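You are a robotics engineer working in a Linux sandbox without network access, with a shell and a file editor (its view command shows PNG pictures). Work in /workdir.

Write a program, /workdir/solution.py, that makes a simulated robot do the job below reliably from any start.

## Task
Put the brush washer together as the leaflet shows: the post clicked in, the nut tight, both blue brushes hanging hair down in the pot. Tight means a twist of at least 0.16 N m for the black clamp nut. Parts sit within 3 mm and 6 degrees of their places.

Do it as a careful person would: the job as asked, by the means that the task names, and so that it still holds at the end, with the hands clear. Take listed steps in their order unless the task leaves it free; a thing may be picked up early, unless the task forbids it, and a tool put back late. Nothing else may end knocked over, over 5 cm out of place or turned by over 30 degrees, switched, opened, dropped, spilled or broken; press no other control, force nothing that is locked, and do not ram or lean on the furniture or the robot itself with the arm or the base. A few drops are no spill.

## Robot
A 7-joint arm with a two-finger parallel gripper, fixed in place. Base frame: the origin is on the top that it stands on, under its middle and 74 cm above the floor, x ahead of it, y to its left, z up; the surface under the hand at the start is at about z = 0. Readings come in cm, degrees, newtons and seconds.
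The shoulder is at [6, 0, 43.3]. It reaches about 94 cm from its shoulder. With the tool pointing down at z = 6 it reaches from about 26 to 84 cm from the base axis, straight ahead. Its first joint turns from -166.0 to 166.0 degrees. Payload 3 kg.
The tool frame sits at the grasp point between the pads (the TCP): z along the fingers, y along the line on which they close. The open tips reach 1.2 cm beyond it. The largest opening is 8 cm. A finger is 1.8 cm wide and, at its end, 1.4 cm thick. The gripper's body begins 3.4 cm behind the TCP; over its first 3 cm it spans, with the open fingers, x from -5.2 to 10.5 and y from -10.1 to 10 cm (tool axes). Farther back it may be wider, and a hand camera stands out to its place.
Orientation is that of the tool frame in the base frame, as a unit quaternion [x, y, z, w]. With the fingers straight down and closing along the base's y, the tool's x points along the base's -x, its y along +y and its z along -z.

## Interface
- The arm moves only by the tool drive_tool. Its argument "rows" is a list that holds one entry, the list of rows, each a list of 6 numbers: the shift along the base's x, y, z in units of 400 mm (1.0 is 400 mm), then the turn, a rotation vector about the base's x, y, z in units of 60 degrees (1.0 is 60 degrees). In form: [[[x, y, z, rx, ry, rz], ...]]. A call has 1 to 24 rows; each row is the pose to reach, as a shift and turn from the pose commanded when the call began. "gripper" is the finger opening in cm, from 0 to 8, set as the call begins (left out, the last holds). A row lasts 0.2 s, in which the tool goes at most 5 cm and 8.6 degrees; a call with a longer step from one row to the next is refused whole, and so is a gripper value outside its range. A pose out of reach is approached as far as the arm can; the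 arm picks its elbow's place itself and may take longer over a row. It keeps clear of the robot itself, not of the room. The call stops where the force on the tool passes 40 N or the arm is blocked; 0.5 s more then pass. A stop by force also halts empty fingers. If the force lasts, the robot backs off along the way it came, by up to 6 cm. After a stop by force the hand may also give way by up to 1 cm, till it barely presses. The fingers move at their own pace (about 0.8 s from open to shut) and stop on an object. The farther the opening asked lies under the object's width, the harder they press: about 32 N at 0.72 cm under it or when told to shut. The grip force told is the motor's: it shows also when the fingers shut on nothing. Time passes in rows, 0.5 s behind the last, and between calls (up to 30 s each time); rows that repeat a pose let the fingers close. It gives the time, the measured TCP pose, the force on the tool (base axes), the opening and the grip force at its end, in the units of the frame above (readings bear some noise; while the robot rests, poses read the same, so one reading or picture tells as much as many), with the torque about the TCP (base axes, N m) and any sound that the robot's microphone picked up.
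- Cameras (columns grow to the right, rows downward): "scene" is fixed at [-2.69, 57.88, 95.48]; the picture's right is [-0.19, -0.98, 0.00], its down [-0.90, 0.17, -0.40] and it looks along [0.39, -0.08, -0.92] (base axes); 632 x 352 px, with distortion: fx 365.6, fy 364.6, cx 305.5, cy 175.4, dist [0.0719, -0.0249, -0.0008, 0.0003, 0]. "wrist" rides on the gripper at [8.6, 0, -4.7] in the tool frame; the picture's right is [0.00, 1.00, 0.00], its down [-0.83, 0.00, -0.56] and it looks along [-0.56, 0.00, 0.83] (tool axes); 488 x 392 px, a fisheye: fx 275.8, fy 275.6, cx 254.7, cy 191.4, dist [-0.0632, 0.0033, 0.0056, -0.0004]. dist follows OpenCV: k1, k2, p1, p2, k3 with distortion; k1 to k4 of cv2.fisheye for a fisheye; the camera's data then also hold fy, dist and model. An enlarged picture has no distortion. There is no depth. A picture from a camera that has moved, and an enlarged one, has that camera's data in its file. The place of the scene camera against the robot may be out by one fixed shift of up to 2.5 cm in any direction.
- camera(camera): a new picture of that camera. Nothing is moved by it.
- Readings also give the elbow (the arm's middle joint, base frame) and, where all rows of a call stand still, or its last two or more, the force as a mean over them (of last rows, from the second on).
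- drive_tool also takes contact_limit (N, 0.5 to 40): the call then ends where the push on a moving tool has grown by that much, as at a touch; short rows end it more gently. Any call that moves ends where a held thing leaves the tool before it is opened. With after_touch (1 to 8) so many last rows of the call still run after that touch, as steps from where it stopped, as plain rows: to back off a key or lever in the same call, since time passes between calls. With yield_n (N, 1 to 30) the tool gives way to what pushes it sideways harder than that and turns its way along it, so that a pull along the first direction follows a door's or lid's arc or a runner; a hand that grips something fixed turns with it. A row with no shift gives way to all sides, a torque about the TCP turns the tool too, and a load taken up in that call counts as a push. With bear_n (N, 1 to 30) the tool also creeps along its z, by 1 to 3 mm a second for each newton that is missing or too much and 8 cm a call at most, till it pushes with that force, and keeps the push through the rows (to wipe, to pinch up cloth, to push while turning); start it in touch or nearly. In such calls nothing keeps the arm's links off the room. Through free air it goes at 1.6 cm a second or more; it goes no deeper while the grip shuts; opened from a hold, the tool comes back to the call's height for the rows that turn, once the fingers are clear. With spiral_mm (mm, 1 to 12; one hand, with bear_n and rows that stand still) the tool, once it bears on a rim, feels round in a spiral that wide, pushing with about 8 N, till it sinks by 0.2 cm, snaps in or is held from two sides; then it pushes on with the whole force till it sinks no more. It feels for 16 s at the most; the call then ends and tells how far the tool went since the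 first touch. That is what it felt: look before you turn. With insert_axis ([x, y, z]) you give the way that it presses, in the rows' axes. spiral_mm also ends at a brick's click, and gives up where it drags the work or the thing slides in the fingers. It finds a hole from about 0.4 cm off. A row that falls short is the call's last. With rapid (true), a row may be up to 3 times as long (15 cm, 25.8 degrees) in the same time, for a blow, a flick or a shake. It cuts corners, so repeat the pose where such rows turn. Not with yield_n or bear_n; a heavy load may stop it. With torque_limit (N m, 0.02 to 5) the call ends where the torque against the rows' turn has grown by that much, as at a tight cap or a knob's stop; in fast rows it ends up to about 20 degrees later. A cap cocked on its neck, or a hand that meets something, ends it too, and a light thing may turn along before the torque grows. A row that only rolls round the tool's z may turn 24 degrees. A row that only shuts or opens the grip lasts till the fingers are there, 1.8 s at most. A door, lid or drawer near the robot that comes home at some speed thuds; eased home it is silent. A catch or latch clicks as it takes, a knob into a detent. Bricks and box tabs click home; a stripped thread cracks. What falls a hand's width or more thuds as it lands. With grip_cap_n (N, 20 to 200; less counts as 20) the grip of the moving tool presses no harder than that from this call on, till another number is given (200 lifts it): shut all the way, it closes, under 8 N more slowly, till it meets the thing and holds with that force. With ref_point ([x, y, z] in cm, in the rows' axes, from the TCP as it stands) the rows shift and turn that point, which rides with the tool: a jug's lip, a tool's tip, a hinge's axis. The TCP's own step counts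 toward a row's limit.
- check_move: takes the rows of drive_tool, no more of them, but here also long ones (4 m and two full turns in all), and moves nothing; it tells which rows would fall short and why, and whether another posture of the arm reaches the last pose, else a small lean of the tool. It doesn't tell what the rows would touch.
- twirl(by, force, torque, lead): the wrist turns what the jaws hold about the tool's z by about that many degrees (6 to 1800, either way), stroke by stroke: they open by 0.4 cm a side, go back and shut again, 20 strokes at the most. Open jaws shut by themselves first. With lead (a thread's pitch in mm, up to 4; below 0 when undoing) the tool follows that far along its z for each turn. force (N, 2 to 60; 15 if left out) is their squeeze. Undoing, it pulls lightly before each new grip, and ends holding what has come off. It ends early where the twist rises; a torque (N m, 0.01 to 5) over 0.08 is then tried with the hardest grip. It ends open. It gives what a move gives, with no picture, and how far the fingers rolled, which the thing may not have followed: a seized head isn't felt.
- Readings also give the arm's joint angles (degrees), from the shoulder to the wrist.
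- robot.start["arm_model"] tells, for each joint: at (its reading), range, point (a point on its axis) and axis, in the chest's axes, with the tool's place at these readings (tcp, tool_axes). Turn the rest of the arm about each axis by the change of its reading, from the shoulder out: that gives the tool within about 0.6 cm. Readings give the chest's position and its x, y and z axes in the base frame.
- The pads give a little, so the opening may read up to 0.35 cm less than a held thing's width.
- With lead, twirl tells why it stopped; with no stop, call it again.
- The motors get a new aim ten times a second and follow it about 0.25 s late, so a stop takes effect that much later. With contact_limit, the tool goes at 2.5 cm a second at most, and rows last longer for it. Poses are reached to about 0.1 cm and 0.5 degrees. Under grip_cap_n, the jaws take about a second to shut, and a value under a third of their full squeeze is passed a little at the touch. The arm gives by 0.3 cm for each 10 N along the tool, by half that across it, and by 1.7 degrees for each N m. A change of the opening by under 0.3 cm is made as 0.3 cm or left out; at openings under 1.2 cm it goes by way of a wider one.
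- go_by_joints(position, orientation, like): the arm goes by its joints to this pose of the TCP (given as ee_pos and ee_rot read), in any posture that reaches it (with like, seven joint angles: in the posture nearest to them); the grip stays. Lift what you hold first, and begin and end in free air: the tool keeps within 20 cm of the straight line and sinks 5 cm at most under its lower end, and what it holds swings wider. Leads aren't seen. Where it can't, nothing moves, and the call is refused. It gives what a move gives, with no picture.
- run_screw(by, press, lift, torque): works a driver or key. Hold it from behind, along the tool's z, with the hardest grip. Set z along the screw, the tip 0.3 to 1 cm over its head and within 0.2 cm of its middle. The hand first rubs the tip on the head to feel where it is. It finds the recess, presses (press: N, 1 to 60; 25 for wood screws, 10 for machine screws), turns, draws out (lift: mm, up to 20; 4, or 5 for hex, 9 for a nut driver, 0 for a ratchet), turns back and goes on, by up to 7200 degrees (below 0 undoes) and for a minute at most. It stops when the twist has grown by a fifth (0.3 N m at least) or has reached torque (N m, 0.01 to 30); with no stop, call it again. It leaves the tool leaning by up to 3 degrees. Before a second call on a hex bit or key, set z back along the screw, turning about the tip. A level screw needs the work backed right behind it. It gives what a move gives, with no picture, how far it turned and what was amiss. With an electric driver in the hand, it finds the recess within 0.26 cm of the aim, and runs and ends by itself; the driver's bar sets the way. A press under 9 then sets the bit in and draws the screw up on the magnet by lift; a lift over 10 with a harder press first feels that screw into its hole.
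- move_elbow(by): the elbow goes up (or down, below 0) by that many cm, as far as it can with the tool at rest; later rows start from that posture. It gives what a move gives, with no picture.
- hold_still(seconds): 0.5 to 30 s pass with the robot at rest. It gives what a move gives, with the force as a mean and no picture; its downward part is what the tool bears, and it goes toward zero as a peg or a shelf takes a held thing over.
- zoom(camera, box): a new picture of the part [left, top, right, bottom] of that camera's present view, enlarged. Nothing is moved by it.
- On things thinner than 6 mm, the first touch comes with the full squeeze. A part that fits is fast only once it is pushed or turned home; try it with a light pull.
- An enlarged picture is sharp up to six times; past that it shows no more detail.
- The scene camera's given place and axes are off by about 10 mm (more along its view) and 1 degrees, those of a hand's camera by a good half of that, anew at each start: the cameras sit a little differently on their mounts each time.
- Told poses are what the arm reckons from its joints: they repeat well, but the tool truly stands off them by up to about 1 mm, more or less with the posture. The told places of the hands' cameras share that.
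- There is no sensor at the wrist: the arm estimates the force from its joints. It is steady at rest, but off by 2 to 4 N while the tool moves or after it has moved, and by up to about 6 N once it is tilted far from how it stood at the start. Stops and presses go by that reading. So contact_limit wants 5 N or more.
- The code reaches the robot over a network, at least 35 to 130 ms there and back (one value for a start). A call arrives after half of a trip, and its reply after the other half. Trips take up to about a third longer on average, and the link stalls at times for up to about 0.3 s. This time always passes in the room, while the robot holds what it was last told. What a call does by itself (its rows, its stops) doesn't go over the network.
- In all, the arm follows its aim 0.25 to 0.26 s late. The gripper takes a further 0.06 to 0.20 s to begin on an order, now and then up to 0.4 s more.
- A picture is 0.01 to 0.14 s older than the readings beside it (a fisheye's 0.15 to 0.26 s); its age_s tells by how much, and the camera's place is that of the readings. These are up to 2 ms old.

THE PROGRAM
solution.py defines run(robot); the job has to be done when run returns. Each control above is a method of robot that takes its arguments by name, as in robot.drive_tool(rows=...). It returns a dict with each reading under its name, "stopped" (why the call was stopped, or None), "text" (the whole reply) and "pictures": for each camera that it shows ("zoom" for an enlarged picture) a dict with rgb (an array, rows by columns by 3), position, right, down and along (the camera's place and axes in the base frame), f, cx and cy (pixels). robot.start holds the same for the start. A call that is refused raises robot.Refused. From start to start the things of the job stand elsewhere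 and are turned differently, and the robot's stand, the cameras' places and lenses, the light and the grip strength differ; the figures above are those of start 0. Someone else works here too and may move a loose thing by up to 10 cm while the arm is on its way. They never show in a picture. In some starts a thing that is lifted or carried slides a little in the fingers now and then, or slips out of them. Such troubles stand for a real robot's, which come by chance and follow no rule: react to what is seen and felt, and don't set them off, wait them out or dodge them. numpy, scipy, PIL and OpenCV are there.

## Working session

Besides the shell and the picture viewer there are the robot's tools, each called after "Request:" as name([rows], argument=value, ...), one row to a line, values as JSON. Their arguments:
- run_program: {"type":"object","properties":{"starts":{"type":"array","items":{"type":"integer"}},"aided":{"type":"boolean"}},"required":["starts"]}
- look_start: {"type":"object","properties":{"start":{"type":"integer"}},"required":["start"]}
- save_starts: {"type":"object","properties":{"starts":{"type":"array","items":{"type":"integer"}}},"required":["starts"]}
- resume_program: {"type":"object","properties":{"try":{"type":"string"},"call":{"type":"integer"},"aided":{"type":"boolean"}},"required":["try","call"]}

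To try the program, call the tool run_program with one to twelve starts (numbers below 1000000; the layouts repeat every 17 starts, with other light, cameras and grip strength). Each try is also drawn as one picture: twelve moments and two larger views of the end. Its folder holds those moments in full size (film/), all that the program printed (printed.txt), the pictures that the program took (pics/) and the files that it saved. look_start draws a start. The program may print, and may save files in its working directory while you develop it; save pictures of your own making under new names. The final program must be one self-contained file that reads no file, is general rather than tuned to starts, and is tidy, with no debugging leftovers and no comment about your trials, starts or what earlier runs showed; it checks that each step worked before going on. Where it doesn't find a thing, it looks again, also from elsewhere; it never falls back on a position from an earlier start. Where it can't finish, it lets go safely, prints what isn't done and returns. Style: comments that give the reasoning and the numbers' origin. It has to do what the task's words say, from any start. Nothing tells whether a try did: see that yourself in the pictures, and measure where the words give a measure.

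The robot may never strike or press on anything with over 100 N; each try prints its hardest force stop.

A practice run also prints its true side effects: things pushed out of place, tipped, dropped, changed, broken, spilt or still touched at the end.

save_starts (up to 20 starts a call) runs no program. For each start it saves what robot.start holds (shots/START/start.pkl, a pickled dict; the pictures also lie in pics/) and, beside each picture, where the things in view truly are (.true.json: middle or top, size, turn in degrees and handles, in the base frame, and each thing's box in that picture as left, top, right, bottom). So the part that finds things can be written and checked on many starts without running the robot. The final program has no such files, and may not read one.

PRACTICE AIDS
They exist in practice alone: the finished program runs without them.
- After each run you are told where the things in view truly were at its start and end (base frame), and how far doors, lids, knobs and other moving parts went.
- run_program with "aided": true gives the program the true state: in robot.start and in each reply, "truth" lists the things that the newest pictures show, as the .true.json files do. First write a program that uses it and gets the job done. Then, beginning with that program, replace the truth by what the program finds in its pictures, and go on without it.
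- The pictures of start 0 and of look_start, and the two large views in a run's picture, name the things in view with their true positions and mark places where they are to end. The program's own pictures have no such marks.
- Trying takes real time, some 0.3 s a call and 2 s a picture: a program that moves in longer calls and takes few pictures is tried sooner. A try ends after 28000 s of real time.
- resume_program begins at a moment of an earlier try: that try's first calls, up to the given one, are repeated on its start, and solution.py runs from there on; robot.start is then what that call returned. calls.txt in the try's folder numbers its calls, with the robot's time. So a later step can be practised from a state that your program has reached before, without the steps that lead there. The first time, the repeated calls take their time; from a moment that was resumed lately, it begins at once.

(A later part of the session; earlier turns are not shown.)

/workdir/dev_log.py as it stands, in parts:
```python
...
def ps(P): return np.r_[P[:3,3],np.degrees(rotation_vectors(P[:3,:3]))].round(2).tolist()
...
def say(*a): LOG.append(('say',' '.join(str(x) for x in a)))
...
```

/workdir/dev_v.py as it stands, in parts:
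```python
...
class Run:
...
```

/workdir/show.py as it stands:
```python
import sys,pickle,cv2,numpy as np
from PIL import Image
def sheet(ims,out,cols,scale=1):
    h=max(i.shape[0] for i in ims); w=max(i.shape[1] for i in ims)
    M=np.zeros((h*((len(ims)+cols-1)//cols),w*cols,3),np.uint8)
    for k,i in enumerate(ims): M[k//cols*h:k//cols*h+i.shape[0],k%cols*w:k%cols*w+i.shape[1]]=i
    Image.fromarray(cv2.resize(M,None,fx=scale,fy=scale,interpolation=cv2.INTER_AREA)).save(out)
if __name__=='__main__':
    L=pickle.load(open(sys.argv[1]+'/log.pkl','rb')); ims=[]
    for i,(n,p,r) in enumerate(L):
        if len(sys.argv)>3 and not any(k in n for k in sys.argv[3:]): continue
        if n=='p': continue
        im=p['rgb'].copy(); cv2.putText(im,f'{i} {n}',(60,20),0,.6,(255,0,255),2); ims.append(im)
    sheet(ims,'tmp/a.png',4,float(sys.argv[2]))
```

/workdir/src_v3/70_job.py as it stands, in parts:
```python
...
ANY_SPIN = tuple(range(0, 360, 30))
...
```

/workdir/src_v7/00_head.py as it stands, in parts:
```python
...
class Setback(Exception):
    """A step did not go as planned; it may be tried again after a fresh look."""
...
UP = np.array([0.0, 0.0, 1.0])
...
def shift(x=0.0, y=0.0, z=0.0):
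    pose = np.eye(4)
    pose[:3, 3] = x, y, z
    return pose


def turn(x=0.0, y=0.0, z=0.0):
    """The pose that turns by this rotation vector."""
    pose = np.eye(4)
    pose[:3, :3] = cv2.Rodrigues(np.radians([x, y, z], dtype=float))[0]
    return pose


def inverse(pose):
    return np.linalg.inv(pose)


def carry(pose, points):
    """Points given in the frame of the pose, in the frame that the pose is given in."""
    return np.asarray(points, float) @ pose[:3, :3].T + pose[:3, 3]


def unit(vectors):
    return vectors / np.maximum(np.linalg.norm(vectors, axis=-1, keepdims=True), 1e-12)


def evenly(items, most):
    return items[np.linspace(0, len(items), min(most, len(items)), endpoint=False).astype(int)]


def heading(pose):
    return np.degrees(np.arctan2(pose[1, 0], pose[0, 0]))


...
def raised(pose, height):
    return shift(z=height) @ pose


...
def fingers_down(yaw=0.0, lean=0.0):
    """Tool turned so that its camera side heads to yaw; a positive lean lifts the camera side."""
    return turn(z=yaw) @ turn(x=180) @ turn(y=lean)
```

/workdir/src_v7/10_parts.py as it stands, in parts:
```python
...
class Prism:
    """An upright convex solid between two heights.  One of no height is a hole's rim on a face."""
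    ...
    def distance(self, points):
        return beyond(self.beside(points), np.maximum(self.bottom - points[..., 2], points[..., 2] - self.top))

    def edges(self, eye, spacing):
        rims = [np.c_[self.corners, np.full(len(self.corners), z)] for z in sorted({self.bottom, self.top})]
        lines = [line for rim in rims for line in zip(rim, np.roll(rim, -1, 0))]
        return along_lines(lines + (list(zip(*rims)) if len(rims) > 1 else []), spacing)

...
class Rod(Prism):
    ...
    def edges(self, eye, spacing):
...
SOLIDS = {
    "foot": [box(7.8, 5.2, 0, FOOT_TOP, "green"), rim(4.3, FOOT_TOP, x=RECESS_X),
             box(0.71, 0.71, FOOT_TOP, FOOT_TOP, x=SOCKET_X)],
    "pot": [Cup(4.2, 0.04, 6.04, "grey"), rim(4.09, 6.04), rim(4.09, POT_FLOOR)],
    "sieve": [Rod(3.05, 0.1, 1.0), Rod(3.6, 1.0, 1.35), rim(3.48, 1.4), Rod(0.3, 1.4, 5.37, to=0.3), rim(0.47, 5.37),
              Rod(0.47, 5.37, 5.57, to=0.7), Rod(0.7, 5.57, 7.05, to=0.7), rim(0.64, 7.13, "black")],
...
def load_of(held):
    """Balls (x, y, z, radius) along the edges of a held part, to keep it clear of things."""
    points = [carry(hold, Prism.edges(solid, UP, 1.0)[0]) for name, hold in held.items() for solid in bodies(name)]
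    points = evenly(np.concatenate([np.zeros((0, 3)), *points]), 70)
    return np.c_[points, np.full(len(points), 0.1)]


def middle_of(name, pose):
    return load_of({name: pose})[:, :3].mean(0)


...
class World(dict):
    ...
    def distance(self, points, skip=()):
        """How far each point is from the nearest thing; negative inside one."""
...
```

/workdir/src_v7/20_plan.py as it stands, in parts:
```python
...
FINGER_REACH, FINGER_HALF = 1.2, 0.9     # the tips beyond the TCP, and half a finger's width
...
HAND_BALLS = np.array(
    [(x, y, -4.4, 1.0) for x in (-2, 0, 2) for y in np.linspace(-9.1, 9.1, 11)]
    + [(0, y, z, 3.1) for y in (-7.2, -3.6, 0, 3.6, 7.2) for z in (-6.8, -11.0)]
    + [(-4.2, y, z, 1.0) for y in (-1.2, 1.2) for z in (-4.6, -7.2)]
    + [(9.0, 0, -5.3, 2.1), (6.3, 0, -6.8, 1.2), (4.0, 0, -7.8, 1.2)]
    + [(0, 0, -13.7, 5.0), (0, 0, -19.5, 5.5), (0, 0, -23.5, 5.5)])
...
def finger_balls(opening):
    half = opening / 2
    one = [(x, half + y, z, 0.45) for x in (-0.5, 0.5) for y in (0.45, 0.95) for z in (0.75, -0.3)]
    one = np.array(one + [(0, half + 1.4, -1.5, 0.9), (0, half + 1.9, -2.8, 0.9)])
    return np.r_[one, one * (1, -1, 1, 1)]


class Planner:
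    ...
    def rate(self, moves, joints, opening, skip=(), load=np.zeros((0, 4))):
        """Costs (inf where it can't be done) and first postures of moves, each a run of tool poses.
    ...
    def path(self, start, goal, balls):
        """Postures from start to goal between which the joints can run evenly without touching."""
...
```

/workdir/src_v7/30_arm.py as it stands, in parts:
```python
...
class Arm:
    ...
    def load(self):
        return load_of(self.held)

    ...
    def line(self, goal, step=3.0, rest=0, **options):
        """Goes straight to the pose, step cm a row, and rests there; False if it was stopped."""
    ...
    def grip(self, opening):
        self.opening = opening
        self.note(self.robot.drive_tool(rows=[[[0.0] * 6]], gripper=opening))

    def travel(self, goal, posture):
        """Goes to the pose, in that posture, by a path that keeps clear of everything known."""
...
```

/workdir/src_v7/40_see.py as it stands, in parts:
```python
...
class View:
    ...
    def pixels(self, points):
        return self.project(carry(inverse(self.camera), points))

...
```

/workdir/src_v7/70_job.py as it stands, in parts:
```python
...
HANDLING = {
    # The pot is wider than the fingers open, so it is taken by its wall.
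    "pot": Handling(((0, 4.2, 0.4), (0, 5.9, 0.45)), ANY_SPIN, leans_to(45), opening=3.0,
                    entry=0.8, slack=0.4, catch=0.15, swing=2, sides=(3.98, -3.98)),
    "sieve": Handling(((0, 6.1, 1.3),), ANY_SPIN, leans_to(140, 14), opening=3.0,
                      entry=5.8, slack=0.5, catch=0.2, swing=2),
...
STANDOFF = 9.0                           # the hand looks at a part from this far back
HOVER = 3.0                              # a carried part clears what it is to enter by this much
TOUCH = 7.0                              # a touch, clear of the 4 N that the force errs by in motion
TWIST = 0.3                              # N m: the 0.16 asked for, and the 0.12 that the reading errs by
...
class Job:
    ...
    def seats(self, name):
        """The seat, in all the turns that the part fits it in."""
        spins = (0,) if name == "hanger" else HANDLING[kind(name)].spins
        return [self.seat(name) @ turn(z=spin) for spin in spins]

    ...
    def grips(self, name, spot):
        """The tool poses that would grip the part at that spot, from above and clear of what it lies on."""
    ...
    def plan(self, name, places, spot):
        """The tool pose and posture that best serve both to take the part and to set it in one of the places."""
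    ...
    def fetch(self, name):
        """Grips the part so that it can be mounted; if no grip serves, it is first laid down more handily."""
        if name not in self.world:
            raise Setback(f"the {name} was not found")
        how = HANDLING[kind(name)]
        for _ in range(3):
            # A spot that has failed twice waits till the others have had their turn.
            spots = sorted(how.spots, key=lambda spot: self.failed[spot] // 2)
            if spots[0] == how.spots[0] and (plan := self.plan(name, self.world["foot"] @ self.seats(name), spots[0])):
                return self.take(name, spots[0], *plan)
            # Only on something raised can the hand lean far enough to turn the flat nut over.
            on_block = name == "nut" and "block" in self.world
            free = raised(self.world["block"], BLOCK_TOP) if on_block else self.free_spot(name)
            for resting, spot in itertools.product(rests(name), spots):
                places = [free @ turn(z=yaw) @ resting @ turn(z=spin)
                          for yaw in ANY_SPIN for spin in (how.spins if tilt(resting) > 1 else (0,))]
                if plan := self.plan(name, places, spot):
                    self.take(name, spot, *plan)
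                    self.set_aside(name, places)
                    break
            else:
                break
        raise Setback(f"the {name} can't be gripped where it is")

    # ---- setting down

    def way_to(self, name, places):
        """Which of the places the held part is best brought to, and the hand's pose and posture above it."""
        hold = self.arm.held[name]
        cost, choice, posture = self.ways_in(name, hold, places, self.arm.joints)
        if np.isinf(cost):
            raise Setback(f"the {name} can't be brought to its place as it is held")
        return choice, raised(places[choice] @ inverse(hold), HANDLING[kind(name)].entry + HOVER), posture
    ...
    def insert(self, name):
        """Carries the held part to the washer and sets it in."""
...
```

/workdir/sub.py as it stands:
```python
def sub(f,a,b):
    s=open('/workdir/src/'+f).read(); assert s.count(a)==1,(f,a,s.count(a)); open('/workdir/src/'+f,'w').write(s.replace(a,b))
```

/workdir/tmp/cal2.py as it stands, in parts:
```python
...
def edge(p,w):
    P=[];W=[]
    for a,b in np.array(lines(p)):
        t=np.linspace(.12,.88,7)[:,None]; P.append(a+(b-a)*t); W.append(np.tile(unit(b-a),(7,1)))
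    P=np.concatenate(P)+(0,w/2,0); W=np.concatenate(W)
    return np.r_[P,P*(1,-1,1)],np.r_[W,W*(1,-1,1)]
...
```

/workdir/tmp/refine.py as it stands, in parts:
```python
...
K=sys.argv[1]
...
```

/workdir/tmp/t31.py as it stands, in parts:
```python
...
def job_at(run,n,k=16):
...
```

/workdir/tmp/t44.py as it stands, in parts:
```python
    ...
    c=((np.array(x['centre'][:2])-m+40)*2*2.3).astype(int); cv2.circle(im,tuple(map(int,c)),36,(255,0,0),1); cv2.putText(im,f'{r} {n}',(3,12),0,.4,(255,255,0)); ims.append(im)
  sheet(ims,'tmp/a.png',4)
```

View /workdir/runs/032_start502/film.png

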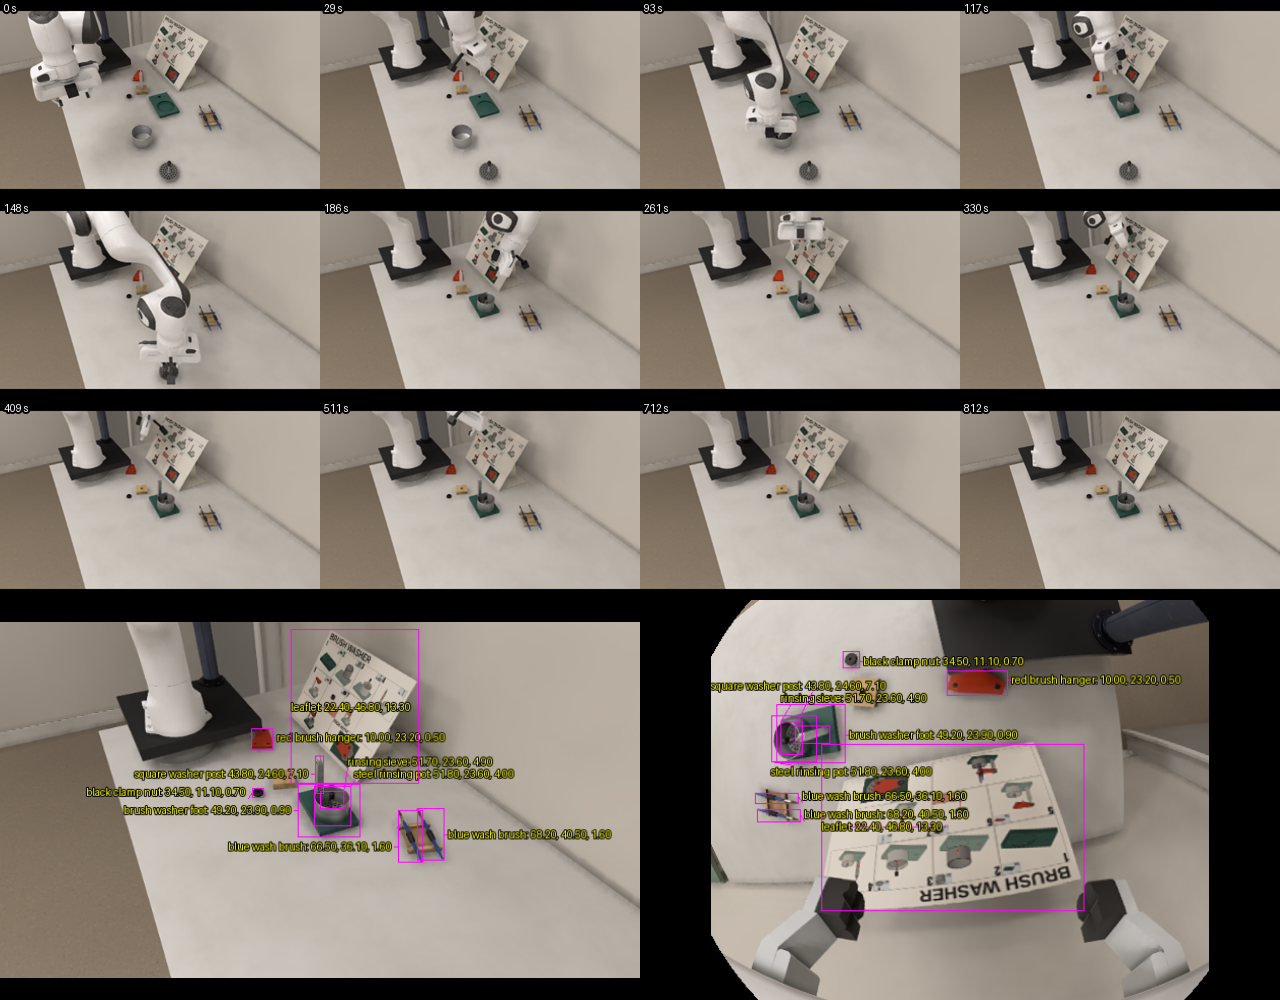

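```bash
cd /workdir; python - <<'E'
import sys; sys.path.insert(0,'.')
from ev import *
for r in sorted(glob.glob('runs/032_*')+glob.glob('runs/027_*')):
    d=pickle.load(open(r+'/log.pkl','rb')); on=False; o=[]
    for e in d['log']:
        if e[0]=='say' and e[1].startswith('miss post'): on=True; o=[]
        if e[0]=='say' and e[1].startswith('press'): on=False
        if on and e[0]=='call': o.append('%.0f@%.2f%s'%(e[4].get('mean force',e[4]['wrist_force'])[2],e[4]['ee_pos'][2],'*' if e[4].get('heard') else ''))
    print(r[-3:],' '.join(o))
E
```

```text
Traceback (most recent call last):
  File "<stdin>", line 8, in <module>
KeyError: 'wrist_force'
```

```bash
cd /workdir; python - <<'E'
import sys; sys.path.insert(0,'.')
from ev import *
for r in sorted(glob.glob('runs/032_*')+glob.glob('runs/027_*')):
    d=pickle.load(open(r+'/log.pkl','rb')); on=False; o=[]
    for e in d['log']:
        if e[0]=='say' and e[1].startswith('miss post'): on=True; o=[]
        if e[0]=='say' and e[1].startswith('press'): on=False
        if on and e[0]=='call' and 'wrist_force' in e[4]: o.append('%.0f@%.2f%s'%(e[4].get('mean force',e[4]['wrist_force'])[2],e[4]['ee_pos'][2],'*' if e[4].get('heard') else ''))
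    print(r[-3:],' '.join(o))
E
```

```text
208 8@11.15 10@11.15 15@11.14 17@11.14 19@11.13 22@11.03*
209 6@11.25 8@11.25 13@11.25 16@11.25 17@11.24 22@11.13*
210 8@11.09 11@11.10 18@11.09 20@11.09 22@10.99*
211 7@11.19 9@11.18 11@11.17 14@11.17 16@11.16 19@11.15 21@11.05*
212 7@11.17 8@11.17 12@11.17 15@11.15 17@11.14 20@11.14 22@11.04*
213 10@11.12 13@11.11 18@11.08 21@11.08 21@10.94*
214 7@11.14 9@11.14 13@11.13 16@11.12 18@11.10 22@11.00*
215 8@11.17 11@11.16 15@11.15 17@11.04*
216 10@11.12 11@11.12 16@11.13 18@11.12 20@10.99*
217 7@11.07 10@11.06 14@10.96*
222 7@11.14 9@11.12 12@11.12 14@11.11 17@11.11 21@10.97*
500 6@11.24 8@11.24 11@11.23 13@11.25 15@11.24 18@11.22 3@11.10*
501 5@11.07 7@11.07 11@11.06 13@11.06 15@10.98*
502 10@11.08 13@11.08 17@10.95*
503 9@11.18 11@11.18 16@11.14 18@11.13 20@11.12 24@11.01*
504 8@11.18 11@11.17 17@11.16 19@11.16 21@11.15 22@11.05*
505 8@11.19 10@11.21 13@11.08*
506 8@11.08 10@11.07 15@11.10 16@10.98*
507 6@11.10 8@11.09 13@11.09 14@10.98*
508 12@11.13 14@11.12 19@11.10 19@11.00*
509 7@11.20 9@11.20 14@11.20 16@11.19 17@11.19 19@11.02*
510 7@11.10 10@11.10 12@11.09 16@11.08 18@10.95*
511 7@11.13 8@11.13 13@11.12 16@11.09 16@10.97*
```

```bash
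cd /workdir; python - <<'E'
from sub import sub
sub('70_job.py','''            else:
                break
        raise Setback(f"the {name} can't be gripped where it is")
''','''            else:
                self.push_out(name)
                break
        raise Setback(f"the {name} can't be gripped where it is")

    def push_out(self, name):
        """Slides a flat part along the table with the shut fingers, out of a corner too tight for a grip."""
        arm, world = self.arm, self.world
        points = load_of({name: world[name]})[:, :3]
        middle, moves, drawbacks = points.mean(0), [], []
        if points[:, 2].min() > world.table + 0.5:
            return
        # Towards a place where something has stood, it can't go over the table's edge.
        for target in self.survey.ground:
            way = unit((target - middle) * (1, 1, 0))
            room = world.distance(points + way * np.linspace(2, PUSH, 4)[:, None, None], (name, "table")).min()
            if room > 1 and (target - middle) @ way > PUSH:
                x, y, _ = middle + way * (((points - middle) @ way).min() - 2)
                for yaw, lean in itertools.product(ANY_SPIN, (-15, 0, 15, 30)):
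                    tool = shift(x, y, world.table + FINGER_REACH + 0.5) @ fingers_down(yaw, lean)
                    moves.append([raised(tool, HOVER), tool, shift(*(PUSH + 1) * way) @ tool])
                    # What counts most is the room that a hand will have above the part.
                    drawbacks.append(-world.distance(middle + PUSH * way + 8 * UP, (name, "table")).clip(max=15))
        if not moves:
            return
        costs, postures = self.planner.rate(moves, arm.joints, 0, (name, "table"))
        if np.isfinite(costs.min()):
            choice = np.argmin(costs + drawbacks)
            above, behind, end = moves[choice]
            arm.grip(0)
            arm.travel(above, postures[choice])
            if arm.line(behind, 0.4, contact_limit=TOUCH) and arm.line(end, 0.5, contact_limit=TOUCH):
                world[name] = end @ inverse(behind) @ world[name]
            arm.line(raised(arm.pose, 2 * HOVER), 1.0, contact_limit=TOUCH)
''')
sub('70_job.py','''TOUCH = 7.0   ''','''PUSH = 8.0                               # how far a part is slid out of a tight corner
TOUCH = 7.0   ''')
E
cat > tmp/t66.py <<'E'
import sys; sys.path.insert(0,'tmp')
from t31 import *
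g=Job.plan.__globals__; g['say']=lambda *a:None
for run,n,name in (('032_start502',254,'hanger'),('031_start305',536,'nut'),('028_start302',392,'hanger')):
  J,R=job_at(run,n); J.mounted.pop(name,None); w=J.world; t=time.time()
  J.arm.grip=lambda *a:None
  def tr(p,q):
      print('travel',ps(p)[:3],p[:3,2].round(2),p[:3,0].round(2),np.degrees(q).round(),len(J.planner.path(J.arm.joints,q,np.r_[HAND_BALLS,finger_balls(0)])))
  J.arm.travel=tr
  J.arm.line=lambda p,*a,**k:print('line',ps(p)[:3]) or True
  print(run,middle_of(name,w[name])); J.push_out(name); print(middle_of(name,w[name]),time.time()-t)
  how=HANDLING[name]; print([len(J.grips(name,s)) for s in how.spots], J.plan(name,w['foot']@J.seats(name),how.spots[0]) is not None)
E
python tmp/t66.py
```

```text
032_start502 [10.314 22.983  0.456]
[10.314 22.983  0.456] 0.34488964080810547
[14, 14, 14] False
031_start305 [48.02  21.642  0.775]
[48.02  21.642  0.775] 0.05792570114135742
[0, 96] False
028_start302 [-1.951 69.168  0.511]
[-1.951 69.168  0.511] 0.009825944900512695
[14, 14, 14] False
```

```bash
cd /workdir; cat > tmp/t67.py <<'E'
import sys; sys.path.insert(0,'tmp')
from t31 import *
for run,n,name in (('032_start502',254,'hanger'),('031_start305',536,'nut'),('028_start302',392,'hanger')):
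  J,R=job_at(run,n); J.mounted.pop(name,None); world=w=J.world; pl=J.planner
  points=load_of({name:w[name]})[:,:3]; middle=points.mean(0); print(run,middle,{k:v[:2,3].round().tolist() for k,v in w.items() if k in('foot','block','leaflet','nut')},'head',heading(w[name]))
  for az in range(0,360,30):
    way=carry(turn(z=az),(1,0,0))
    room=world.distance(points+way*np.linspace(2,PUSH,4)[:,None,None],(name,'table')).min()
    if room<0: continue
    x,y,_=middle+way*(((points-middle)@way).min()-2); mv=[]; K=list(itertools.product(ANY_SPIN,(-15,0,15,30,45)))
    for yaw,lean in K:
        tool=shift(x,y,world.table+FINGER_REACH+.5)@fingers_down(yaw,lean); mv.append([raised(tool,HOVER),tool,shift(*(PUSH+1)*way)@tool])
    mv=np.array(mv); h=pl.room(mv.reshape(-1,4,4),HAND_BALLS).reshape(-1,3).min(1); f=pl.room(mv.reshape(-1,4,4),finger_balls(0),(name,'table')).reshape(-1,3).min(1)
    c,_=pl.rate(mv,J.arm.joints,0,(name,'table'))
    print(az,'room %.1f'%room,'at %.0f %.0f'%(x,y),'hand %.1f'%h.max(),K[h.argmax()],'fing %.1f'%f.max(),'n',np.isfinite(c).sum(),'cost %.1f'%c.min(),K[c.argmin()])
  print([round(np.degrees(np.arctan2(*(g-middle)[1::-1]))) for g in J.survey.ground])
E
python tmp/t67.py
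```

```text
032_start502 [10.314 22.983  0.456] {'foot': [49.0, 24.0], 'leaflet': [22.0, 38.0], 'block': [33.0, 19.0], 'nut': [34.0, 11.0]} head -27.78016662503169
0 room 5.5 at 3 23 hand -0.6 (270, 45) fing 1.2 n 0 cost inf (0, -15)
30 room 5.5 at 5 20 hand -1.3 (270, 45) fing -0.9 n 0 cost inf (0, -15)
60 room 3.9 at 8 19 hand -2.1 (270, 45) fing -0.9 n 0 cost inf (0, -15)
90 room 3.0 at 10 16 hand -3.0 (180, 45) fing -0.9 n 0 cost inf (0, -15)
120 room 4.0 at 14 16 hand -2.1 (210, 45) fing 0.0 n 0 cost inf (0, -15)
150 room 5.5 at 16 20 hand -0.6 (240, 45) fing 1.4 n 0 cost inf (0, -15)
180 room 5.5 at 18 23 hand -0.6 (240, 45) fing 2.1 n 0 cost inf (0, -15)
210 room 4.4 at 17 27 hand -0.6 (240, 45) fing 2.8 n 0 cost inf (0, -15)
240 room 1.5 at 13 28 hand -1.7 (270, 30) fing 2.1 n 0 cost inf (0, -15)
270 room 0.4 at 10 29 hand -1.7 (270, 30) fing 2.1 n 0 cost inf (0, -15)
300 room 2.4 at 6 30 hand -1.1 (210, 45) fing 2.6 n 0 cost inf (0, -15)
330 room 5.3 at 3 27 hand -0.6 (240, 45) fing 3.0 n 0 cost inf (0, -15)
[1, 37, -9, -9, 13, 17, -26, -13, -19]
031_start305 [48.02  21.642  0.775] {'foot': [56.0, 22.0], 'leaflet': [23.0, 48.0], 'block': [39.0, 20.0], 'nut': [48.0, 22.0]} head -179.43017635271002
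90 room 0.2 at 48 18 hand 0.2 (30, 45) fing 0.6 n 0 cost inf (0, -15)
120 room 1.8 at 50 19 hand -0.1 (210, -15) fing 0.0 n 0 cost inf (0, -15)
150 room 1.5 at 51 20 hand -0.9 (210, -15) fing -0.9 n 0 cost inf (0, -15)
240 room 1.9 at 50 25 hand -0.8 (180, -15) fing -0.5 n 0 cost inf (0, -15)
270 room 1.3 at 48 25 hand -0.0 (30, 15) fing 0.9 n 0 cost inf (0, -15)
[4, 138, -168, -168, 30, 38, -157, 2, 73]
028_start302 [-1.951 69.168  0.511] {'foot': [14.0, 50.0], 'leaflet': [38.0, 78.0], 'block': [6.0, 64.0], 'nut': [25.0, 67.0]} head -72.77009654906381
60 room 0.1 at -6 63 hand 3.6 (180, 0) fing 3.3 n 40 cost 0.2 (90, 0)
90 room 0.5 at -2 62 hand 3.5 (180, 0) fing 3.7 n 39 cost 0.2 (90, 0)
120 room 1.5 at 2 63 hand 3.1 (90, 0) fing 0.7 n 43 cost 0.7 (0, 0)
150 room 2.3 at 5 65 hand 3.1 (90, 0) fing -1.3 n 0 cost inf (0, -15)
180 room 2.7 at 5 69 hand 3.2 (300, 15) fing 0.9 n 43 cost 0.4 (90, 0)
210 room 2.5 at 2 72 hand 3.3 (120, 0) fing 3.5 n 40 cost 0.3 (90, 0)
240 room 1.9 at 2 75 hand 3.7 (150, 0) fing 4.9 n 30 cost 0.5 (90, 0)
270 room 0.9 at -2 77 hand 3.4 (0, 15) fing 3.8 n 27 cost 0.8 (90, 15)
[-51, 73, -30, -30, -42, -36, -4, -87, -64]
```

```bash
cd /workdir; cat > tmp/t68.py <<'E'
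import sys; sys.path.insert(0,'tmp')
from t31 import *
for run,n,name in (('032_start502',254,'hanger'),('031_start305',536,'nut'),('028_start302',392,'hanger')):
  J,R=job_at(run,n); J.mounted.pop(name,None); world=w=J.world; pl=J.planner
  points=load_of({name:w[name]})[:,:3]; middle=points.mean(0); top=points[:,2].max(); print(run,middle)
  for spot in HANDLING[name].spots:
    x,y,_=carry(w[name],(spot[0],0,spot[1])); K=list(itertools.product(range(0,360,15),range(-30,61,10)))
    T=np.array([shift(x,y,top)@fingers_down(*k)@shift(z=-FINGER_REACH) for k in K])
    mv=np.array([[raised(t,1.5),t] for t in T]); h=pl.room(mv.reshape(-1,4,4),HAND_BALLS).reshape(-1,2).min(1)
    c,_=pl.rate(mv,J.arm.joints,0,(name,'table'))
    print(spot,'at %.1f %.1f'%(x,y),[(K[i],round(h[i],1),round(c[i],1)) for i in np.argsort(-h)[:5]],np.isfinite(c).sum())
E
python tmp/t68.py | sed 's/np.float64//g'
```

```text
032_start502 [10.314 22.983  0.456]
(7.95, 1.0, 6.35) at 13.3 21.4 [((240, 50), (-0.3), (inf)), ((255, 50), (-0.3), (inf)), ((270, 50), (-0.3), (inf)), ((225, 50), (-0.3), (inf)), ((210, 50), (-0.3), (inf))] 0
(4.0, 1.0, 5.55) at 9.8 23.3 [((240, 50), (-0.1), (inf)), ((225, 50), (-0.2), (inf)), ((90, -30), (-0.4), (inf)), ((240, 40), (-0.6), (inf)), ((270, 40), (-0.6), (inf))] 0
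(0.2, 1.0, 3.7) at 6.4 25.0 [((300, 50), (0.2), (inf)), ((90, -20), (0.2), (inf)), ((90, -30), (0.1), (inf)), ((75, -30), (0.1), (inf)), ((105, -30), (0.1), (inf))] 0
031_start305 [48.02  21.642  0.775]
(0, 1.55, 2.7) at 48.1 21.7 [((165, -20), (0.6), (5.4)), ((330, 50), (0.6), (5.5)), ((315, 50), (0.6), (5.4)), ((330, 40), (0.5), (5.6)), ((150, -30), (0.5), (6.0))] 5
(0, 0.6, 2.7) at 48.0 21.6 [((330, 40), (0.6), (5.4)), ((165, -20), (0.6), (5.4)), ((315, 50), (0.6), (5.4)), ((330, 50), (0.6), (5.5)), ((150, -30), (0.5), (6.0))] 5
028_start302 [-1.951 69.168  0.511]
(7.95, 1.0, 6.35) at -1.0 65.9 [((0, 10), (4.2), (0.5)), ((15, 10), (4.2), (0.5)), ((345, 10), (4.1), (0.5)), ((30, 10), (4.0), (0.4)), ((330, 10), (4.0), (0.5))] 155
(4.0, 1.0, 5.55) at -2.1 69.7 [((120, 0), (4.2), (0.6)), ((0, 10), (4.2), (0.5)), ((345, 10), (4.2), (0.5)), ((15, 10), (4.2), (0.5)), ((150, 0), (4.2), (1.9))] 146
(0.2, 1.0, 3.7) at -3.2 73.3 [((120, 0), (4.6), (0.7)), ((135, 0), (4.6), (1.4)), ((105, 0), (4.6), (0.4)), ((90, 0), (4.6), (0.2)), ((150, 0), (4.6), (2.1))] 130
```

```bash
cd /workdir; python - <<'E'
from sub import sub
s=open('src/70_job.py').read()
a=s.index('    def push_out('); b=s.index('    # ---- setting down')
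s=s[:a]+'''    def drag_out(self, name):
        """Slides a flat part along the table under the shut fingers, out of a corner too tight for a grip."""
        arm, world, skip = self.arm, self.world, (name, "table")
        points = load_of({name: world[name]})[:, :3]
        middle, top = points.mean(0), points[:, 2].max()
        # Towards a place where something has stood, it can't go over the table's edge.
        ways = [DRAG * unit((target - middle) * (1, 1, 0)) for target in self.survey.ground]
        ways = [way for way in ways if world.distance(points + np.linspace(way / 4, way, 4)[:, None], skip).min() > 0.3]
        if top > world.table + 2 or not ways:
            return
        way = max(ways, key=lambda way: world.distance(middle + way + STANDOFF * UP, skip))
        # The lowest edge of the fingertips comes down just inside the rim of its top.
        tools = [shift(*(point + 0.7 * unit((middle - point) * (1, 1, 0)))) @ fingers_down(yaw, lean)
                 @ shift(FINGER_HALF * np.sign(lean), 0, -FINGER_REACH)
                 for point in evenly(points[points[:, 2] > top - 0.3], 12) for yaw in ANY_SPIN for lean in (-20, 0, 45)]
        costs, postures = self.planner.rate([[raised(tool, 1.5), tool, shift(*way) @ tool] for tool in tools],
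                                            arm.joints, 0, skip)
        if np.isinf(costs.min()):
            return
        tool = tools[costs.argmin()]
        arm.grip(0)
        arm.travel(raised(tool, 1.5), postures[costs.argmin()])
        if not arm.line(raised(tool, -0.5), 0.15, contact_limit=TOUCH):
            # Going 0.2 further down, the arm presses with about 6 N.
            pressing = raised(arm.pose, -0.2)
            if arm.line(pressing) and arm.line(shift(*way) @ pressing, 0.5):
                world[name] = shift(*way) @ world[name]
        say("drag", name, ps(tool), way, arm.force)
        arm.line(raised(arm.pose, 1.5), 0.5)

'''+s[b:]
s=s.replace('self.push_out(name)','self.drag_out(name)').replace('PUSH = 8.0                               # how far a part is slid','DRAG = 7.0                               # how far a part is slid')
open('src/70_job.py','w').write(s)
E
sed -i 's/push_out/drag_out/; s/or True$/or "contact_limit" not in k/' tmp/t66.py; python tmp/t66.py; awk 'length>120{print FILENAME": "FNR": "length}' src/*.py
```

```text
032_start502 [10.314 22.983  0.456]
[10.314 22.983  0.456] 0.1869204044342041
[14, 14, 14] False
031_start305 [48.02  21.642  0.775]
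travel [47.774 21.763  4.366] [ 0.61 -0.35 -0.71] [ 0.61 -0.35  0.71] [  41.   41.   -5.  129. -103.   39.  -12.] 4
line [47.774 21.763  2.366]
line [51.9  24.02 18.6 ]
line [46.664 28.666 18.6  ]
line [51.9  24.02 20.3 ]
[42.784 26.288  0.775] 0.5283408164978027
[0, 96] False
028_start302 [-1.951 69.168  0.511]
travel [-3.597 65.181  3.714] [ 0. -0. -1.] [0. 1. 0.] [  95.   57.    4.   94.   -6.   30. -168.] 2
line [-3.597 65.181  1.714]
line [-2.02 66.97 17.98]
line [-1.605 59.982 17.98 ]
line [-2.02 66.97 19.68]
[-1.536 62.18   0.511] 0.9402997493743896
[14, 14, 14] False
src/70_job.py: 141: 143
src/70_job.py: 352: 145
src/70_job.py: 467: 135
```

```bash
cd /workdir; cat > tmp/t69.py <<'E'
import sys; sys.path.insert(0,'tmp')
from t31 import *
name='hanger'; J,R=job_at('032_start502',254); J.mounted.pop(name,None); world=w=J.world; pl=J.planner; skip=(name,'table')
points=load_of({name:w[name]})[:,:3]; middle=points.mean(0); top=points[:,2].max()
for t in J.survey.ground:
    way=DRAG*unit((t-middle)*(1,1,0)); print(way.round(1),world.distance(middle+way+9*UP,skip).round(1),world.distance(points+np.linspace(way/4,way,4)[:,None],skip).min().round(1))
way=DRAG*carry(turn(z=37),(1,0,0))
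P=points[points[:,2]>top-.3]
for p in P[P[:,1]>24.5]:
    K=list(itertools.product(ANY_SPIN,(-30,-20,0,35,45,55)))
    T=np.array([shift(*(p+0.7*unit((middle-p)*(1,1,0))))@fingers_down(y,l)@shift(FINGER_HALF*np.sign(l),0,-FINGER_REACH) for y,l in K])
    mv=np.array([[raised(t,1.5),t,shift(*way)@t] for t in T]); h=pl.room(mv.reshape(-1,4,4),HAND_BALLS).reshape(-1,3)
    c,_=pl.rate(mv,J.arm.joints,0,skip)
    print(p.round(1),[(K[i],h[i].round(1).tolist(),round(float(c[i]),1)) for i in np.argsort(-h.min(1))[:3]],np.isfinite(c).sum())
E
python tmp/t69.py
```

```text
[ 7.   0.2 -0. ] 2.3 5.5
[ 5.6  4.2 -0. ] 5.3 5.5
[ 6.9 -1.1 -0. ] 2.2 5.5
[ 6.9 -1.1 -0. ] 2.2 5.5
[ 6.8  1.6 -0. ] 2.7 5.5
[ 6.7  2.  -0. ] 3.1 5.5
[ 6.3 -3.1 -0. ] 1.6 5.5
[ 6.8 -1.5 -0. ] 2.1 5.5
[ 6.6 -2.3 -0. ] 1.9 5.5
[12.6 25.1  1. ] [((240, 35), [0.7, -0.3, 1.5], inf), ((270, 35), [1.2, -0.3, 0.4], inf), ((210, 45), [-0.4, -0.4, -0.2], inf)] 0
[11.8 25.4  1. ] [((240, 35), [0.6, -0.3, 1.6], inf), ((270, 35), [1.2, -0.3, 0.3], inf), ((210, 45), [-0.5, -0.5, -0.3], inf)] 0
[10.9 25.6  1. ] [((240, 35), [-0.0, -0.3, 1.7], inf), ((270, 35), [1.2, -0.3, 0.2], inf), ((210, 45), [-0.9, -0.9, -0.4], inf)] 0
[10.  25.8  1. ] [((240, 35), [0.2, -0.3, 1.5], inf), ((270, 35), [1.2, -0.3, 0.0], inf), ((90, -20), [-0.6, -0.6, -1.2], inf)] 0
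[ 9.2 26.   1. ] [((240, 35), [0.1, -0.3, 1.3], inf), ((270, 35), [1.2, -0.3, -0.2], inf), ((210, 45), [-1.3, -1.3, -0.8], inf)] 0
[ 8.3 26.2  1. ] [((240, 35), [-0.2, -0.3, 1.1], inf), ((270, 35), [1.2, -0.3, -0.5], inf), ((300, 35), [-1.1, -1.1, 1.2], inf)] 0
[ 7.5 26.4  1. ] [((240, 35), [0.1, -0.3, 0.8], inf), ((270, 35), [1.2, -0.3, -0.7], inf), ((300, 35), [-0.8, -0.8, 0.9], inf)] 0
[ 6.6 26.7  0.9] [((300, 35), [-0.6, -0.6, 0.7], inf), ((240, 35), [-0.6, -0.6, 0.6], inf), ((270, 35), [1.2, -0.3, -0.9], inf)] 0
[ 5.3 26.1  0.9] [((270, 35), [1.1, -0.4, -0.5], inf), ((300, 35), [-1.0, -1.0, 1.1], inf), ((240, 35), [-1.0, -1.0, 1.0], inf)] 0
[ 4.9 25.3  0.9] [((270, 35), [1.1, -0.4, 0.1], inf), ((90, -20), [-0.7, -0.7, -1.2], inf), ((300, 35), [-1.7, -1.7, 1.7], inf)] 0
```

```bash
cd /workdir; cat > tmp/t70.py <<'E'
import sys; sys.path.insert(0,'.')
from dev_v import *
R=Run('032_start502'); ims=[]
for i in (73,74,78,80,84,86):
    v=R.V[i]; im=cv2.resize(v.picture['rgb'],None,fx=1.1,fy=1.1,interpolation=cv2.INTER_CUBIC)
    P=np.concatenate([Prism.edges(s,UP,.8)[0] for s in SOLIDS['robot'][:1]])
    for u,p in zip(v.pixels(P),P):
        if np.abs(u).max()<3000: cv2.circle(im,tuple(int(a) for a in (u+.5)*1.1),1,(255,0,255) if p[2]>10 else (0,255,0),-1)
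    cv2.putText(im,str(i),(5,20),0,.6,(255,0,255),2); ims.append(im[:431])
sheet(ims,'tmp/a.png',3)
E
python tmp/t70.py
```

```text
(no output)
```

View /workdir/tmp/a.png

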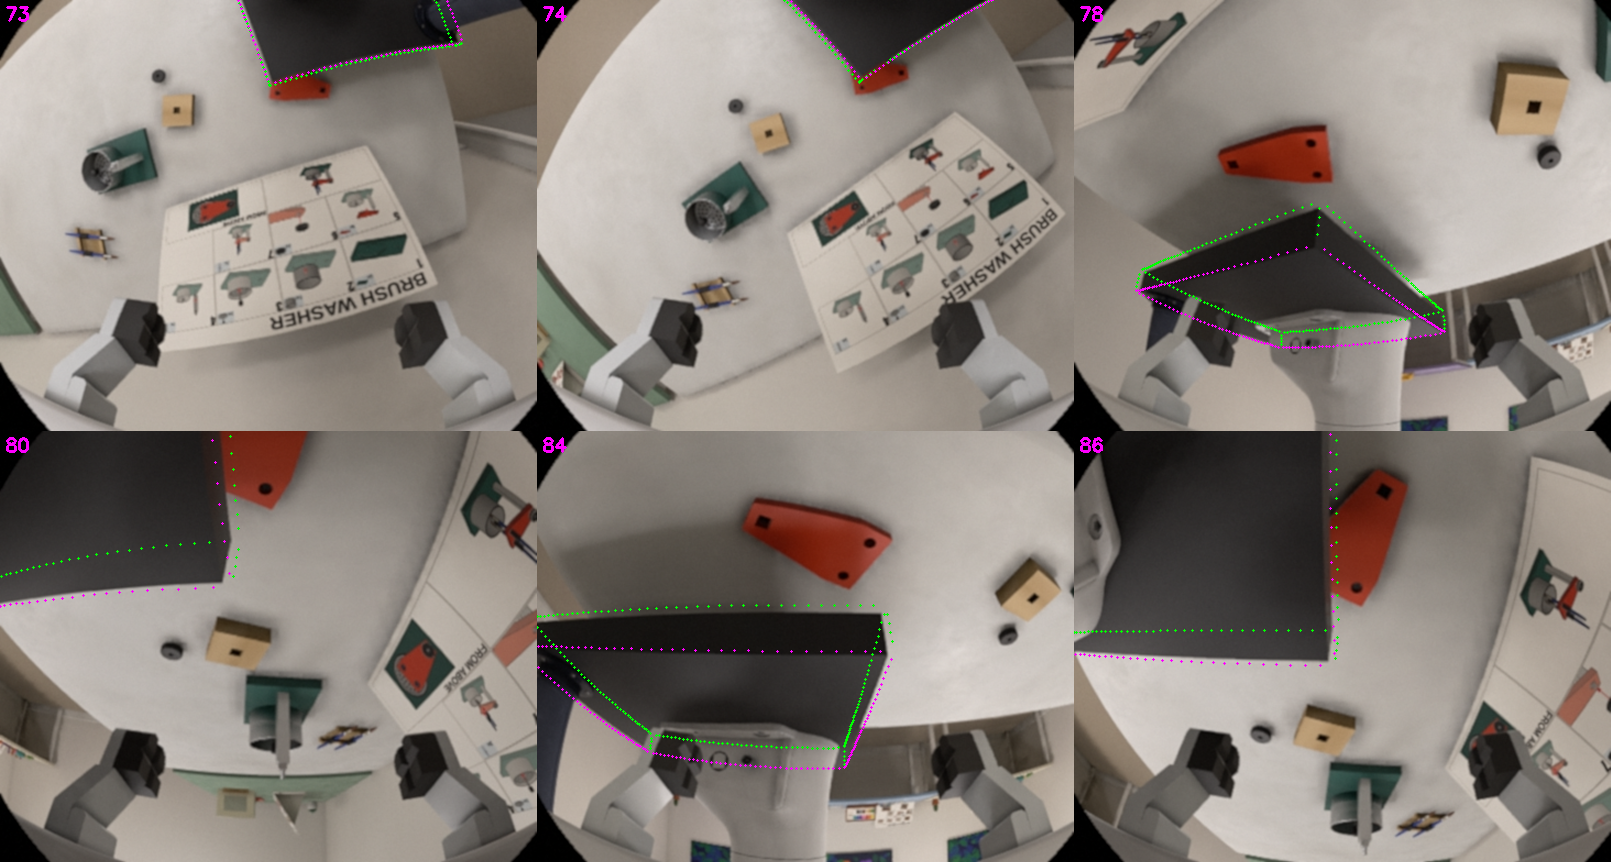

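```bash
cd /workdir && ls && diff -r src src_v7 | head -150; wc -l src/*.py; cat mkfinal.sh
```

```text
calls.py
dev_base.py
dev_collect.py
dev_kin.py
dev_log.py
dev_run_drop.py
dev_run_job.py
dev_run_survey.py
dev_util.py
dev_v.py
ev.py
exp.py
exp_base.py
m1.py
m2.py
m3.py
meas.py
mk.sh
mkfinal.sh
mont.py
moved.py
pics
runs
says.py
score.py
shots
show.py
solution.py
src
src_v1
src_v2
src_v3
src_v4
src_v5
src_v6
src_v7
start0
sub.py
tmp
vm.py
vv.py
diff -r src/70_job.py src_v7/70_job.py
45d44
< DRAG = 7.0                               # how far a part is slid out of a tight corner
297d295
<                 self.drag_out(name)
300,329d297
< 
<     def drag_out(self, name):
<         """Slides a flat part along the table under the shut fingers, out of a corner too tight for a grip."""
<         arm, world, skip = self.arm, self.world, (name, "table")
<         points = load_of({name: world[name]})[:, :3]
<         middle, top = points.mean(0), points[:, 2].max()
<         # Towards a place where something has stood, it can't go over the table's edge.
<         ways = [DRAG * unit((target - middle) * (1, 1, 0)) for target in self.survey.ground]
<         ways = [way for way in ways if world.distance(points + np.linspace(way / 4, way, 4)[:, None], skip).min() > 0.3]
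<         if top > world.table + 2 or not ways:
<             return
<         way = max(ways, key=lambda way: world.distance(middle + way + STANDOFF * UP, skip))
<         # The lowest edge of the fingertips comes down just inside the rim of its top.
<         tools = [shift(*(point + 0.7 * unit((middle - point) * (1, 1, 0)))) @ fingers_down(yaw, lean)
<                  @ shift(FINGER_HALF * np.sign(lean), 0, -FINGER_REACH)
<                  for point in evenly(points[points[:, 2] > top - 0.3], 12) for yaw in ANY_SPIN for lean in (-20, 0, 45)]
<         costs, postures = self.planner.rate([[raised(tool, 1.5), tool, shift(*way) @ tool] for tool in tools],
<                                             arm.joints, 0, skip)
<         if np.isinf(costs.min()):
<             return
<         tool = tools[costs.argmin()]
<         arm.grip(0)
<         arm.travel(raised(tool, 1.5), postures[costs.argmin()])
<         if not arm.line(raised(tool, -0.5), 0.15, contact_limit=TOUCH):
<             # Going 0.2 further down, the arm presses with about 6 N.
<             pressing = raised(arm.pose, -0.2)
<             if arm.line(pressing) and arm.line(shift(*way) @ pressing, 0.5):
<                 world[name] = shift(*way) @ world[name]
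<         say("drag", name, ps(tool), way, arm.force)
<         arm.line(raised(arm.pose, 1.5), 0.5)
   104 src/00_head.py
   226 src/10_parts.py
   177 src/20_plan.py
   107 src/30_arm.py
   188 src/40_see.py
   170 src/45_find.py
    93 src/50_eye.py
   282 src/60_survey.py
   571 src/70_job.py
  1918 total
cd /workdir; cat src/*.py | grep -v '^ *say(' > solution.py; python -c "import ast;ast.parse(open('/workdir/solution.py').read())"; awk 'length>120{print FILENAME": "FNR": "length}' solution.py; grep -n 'say(\|ps(' solution.py | grep -v 'grips(\|slips('; wc -l solution.py
```

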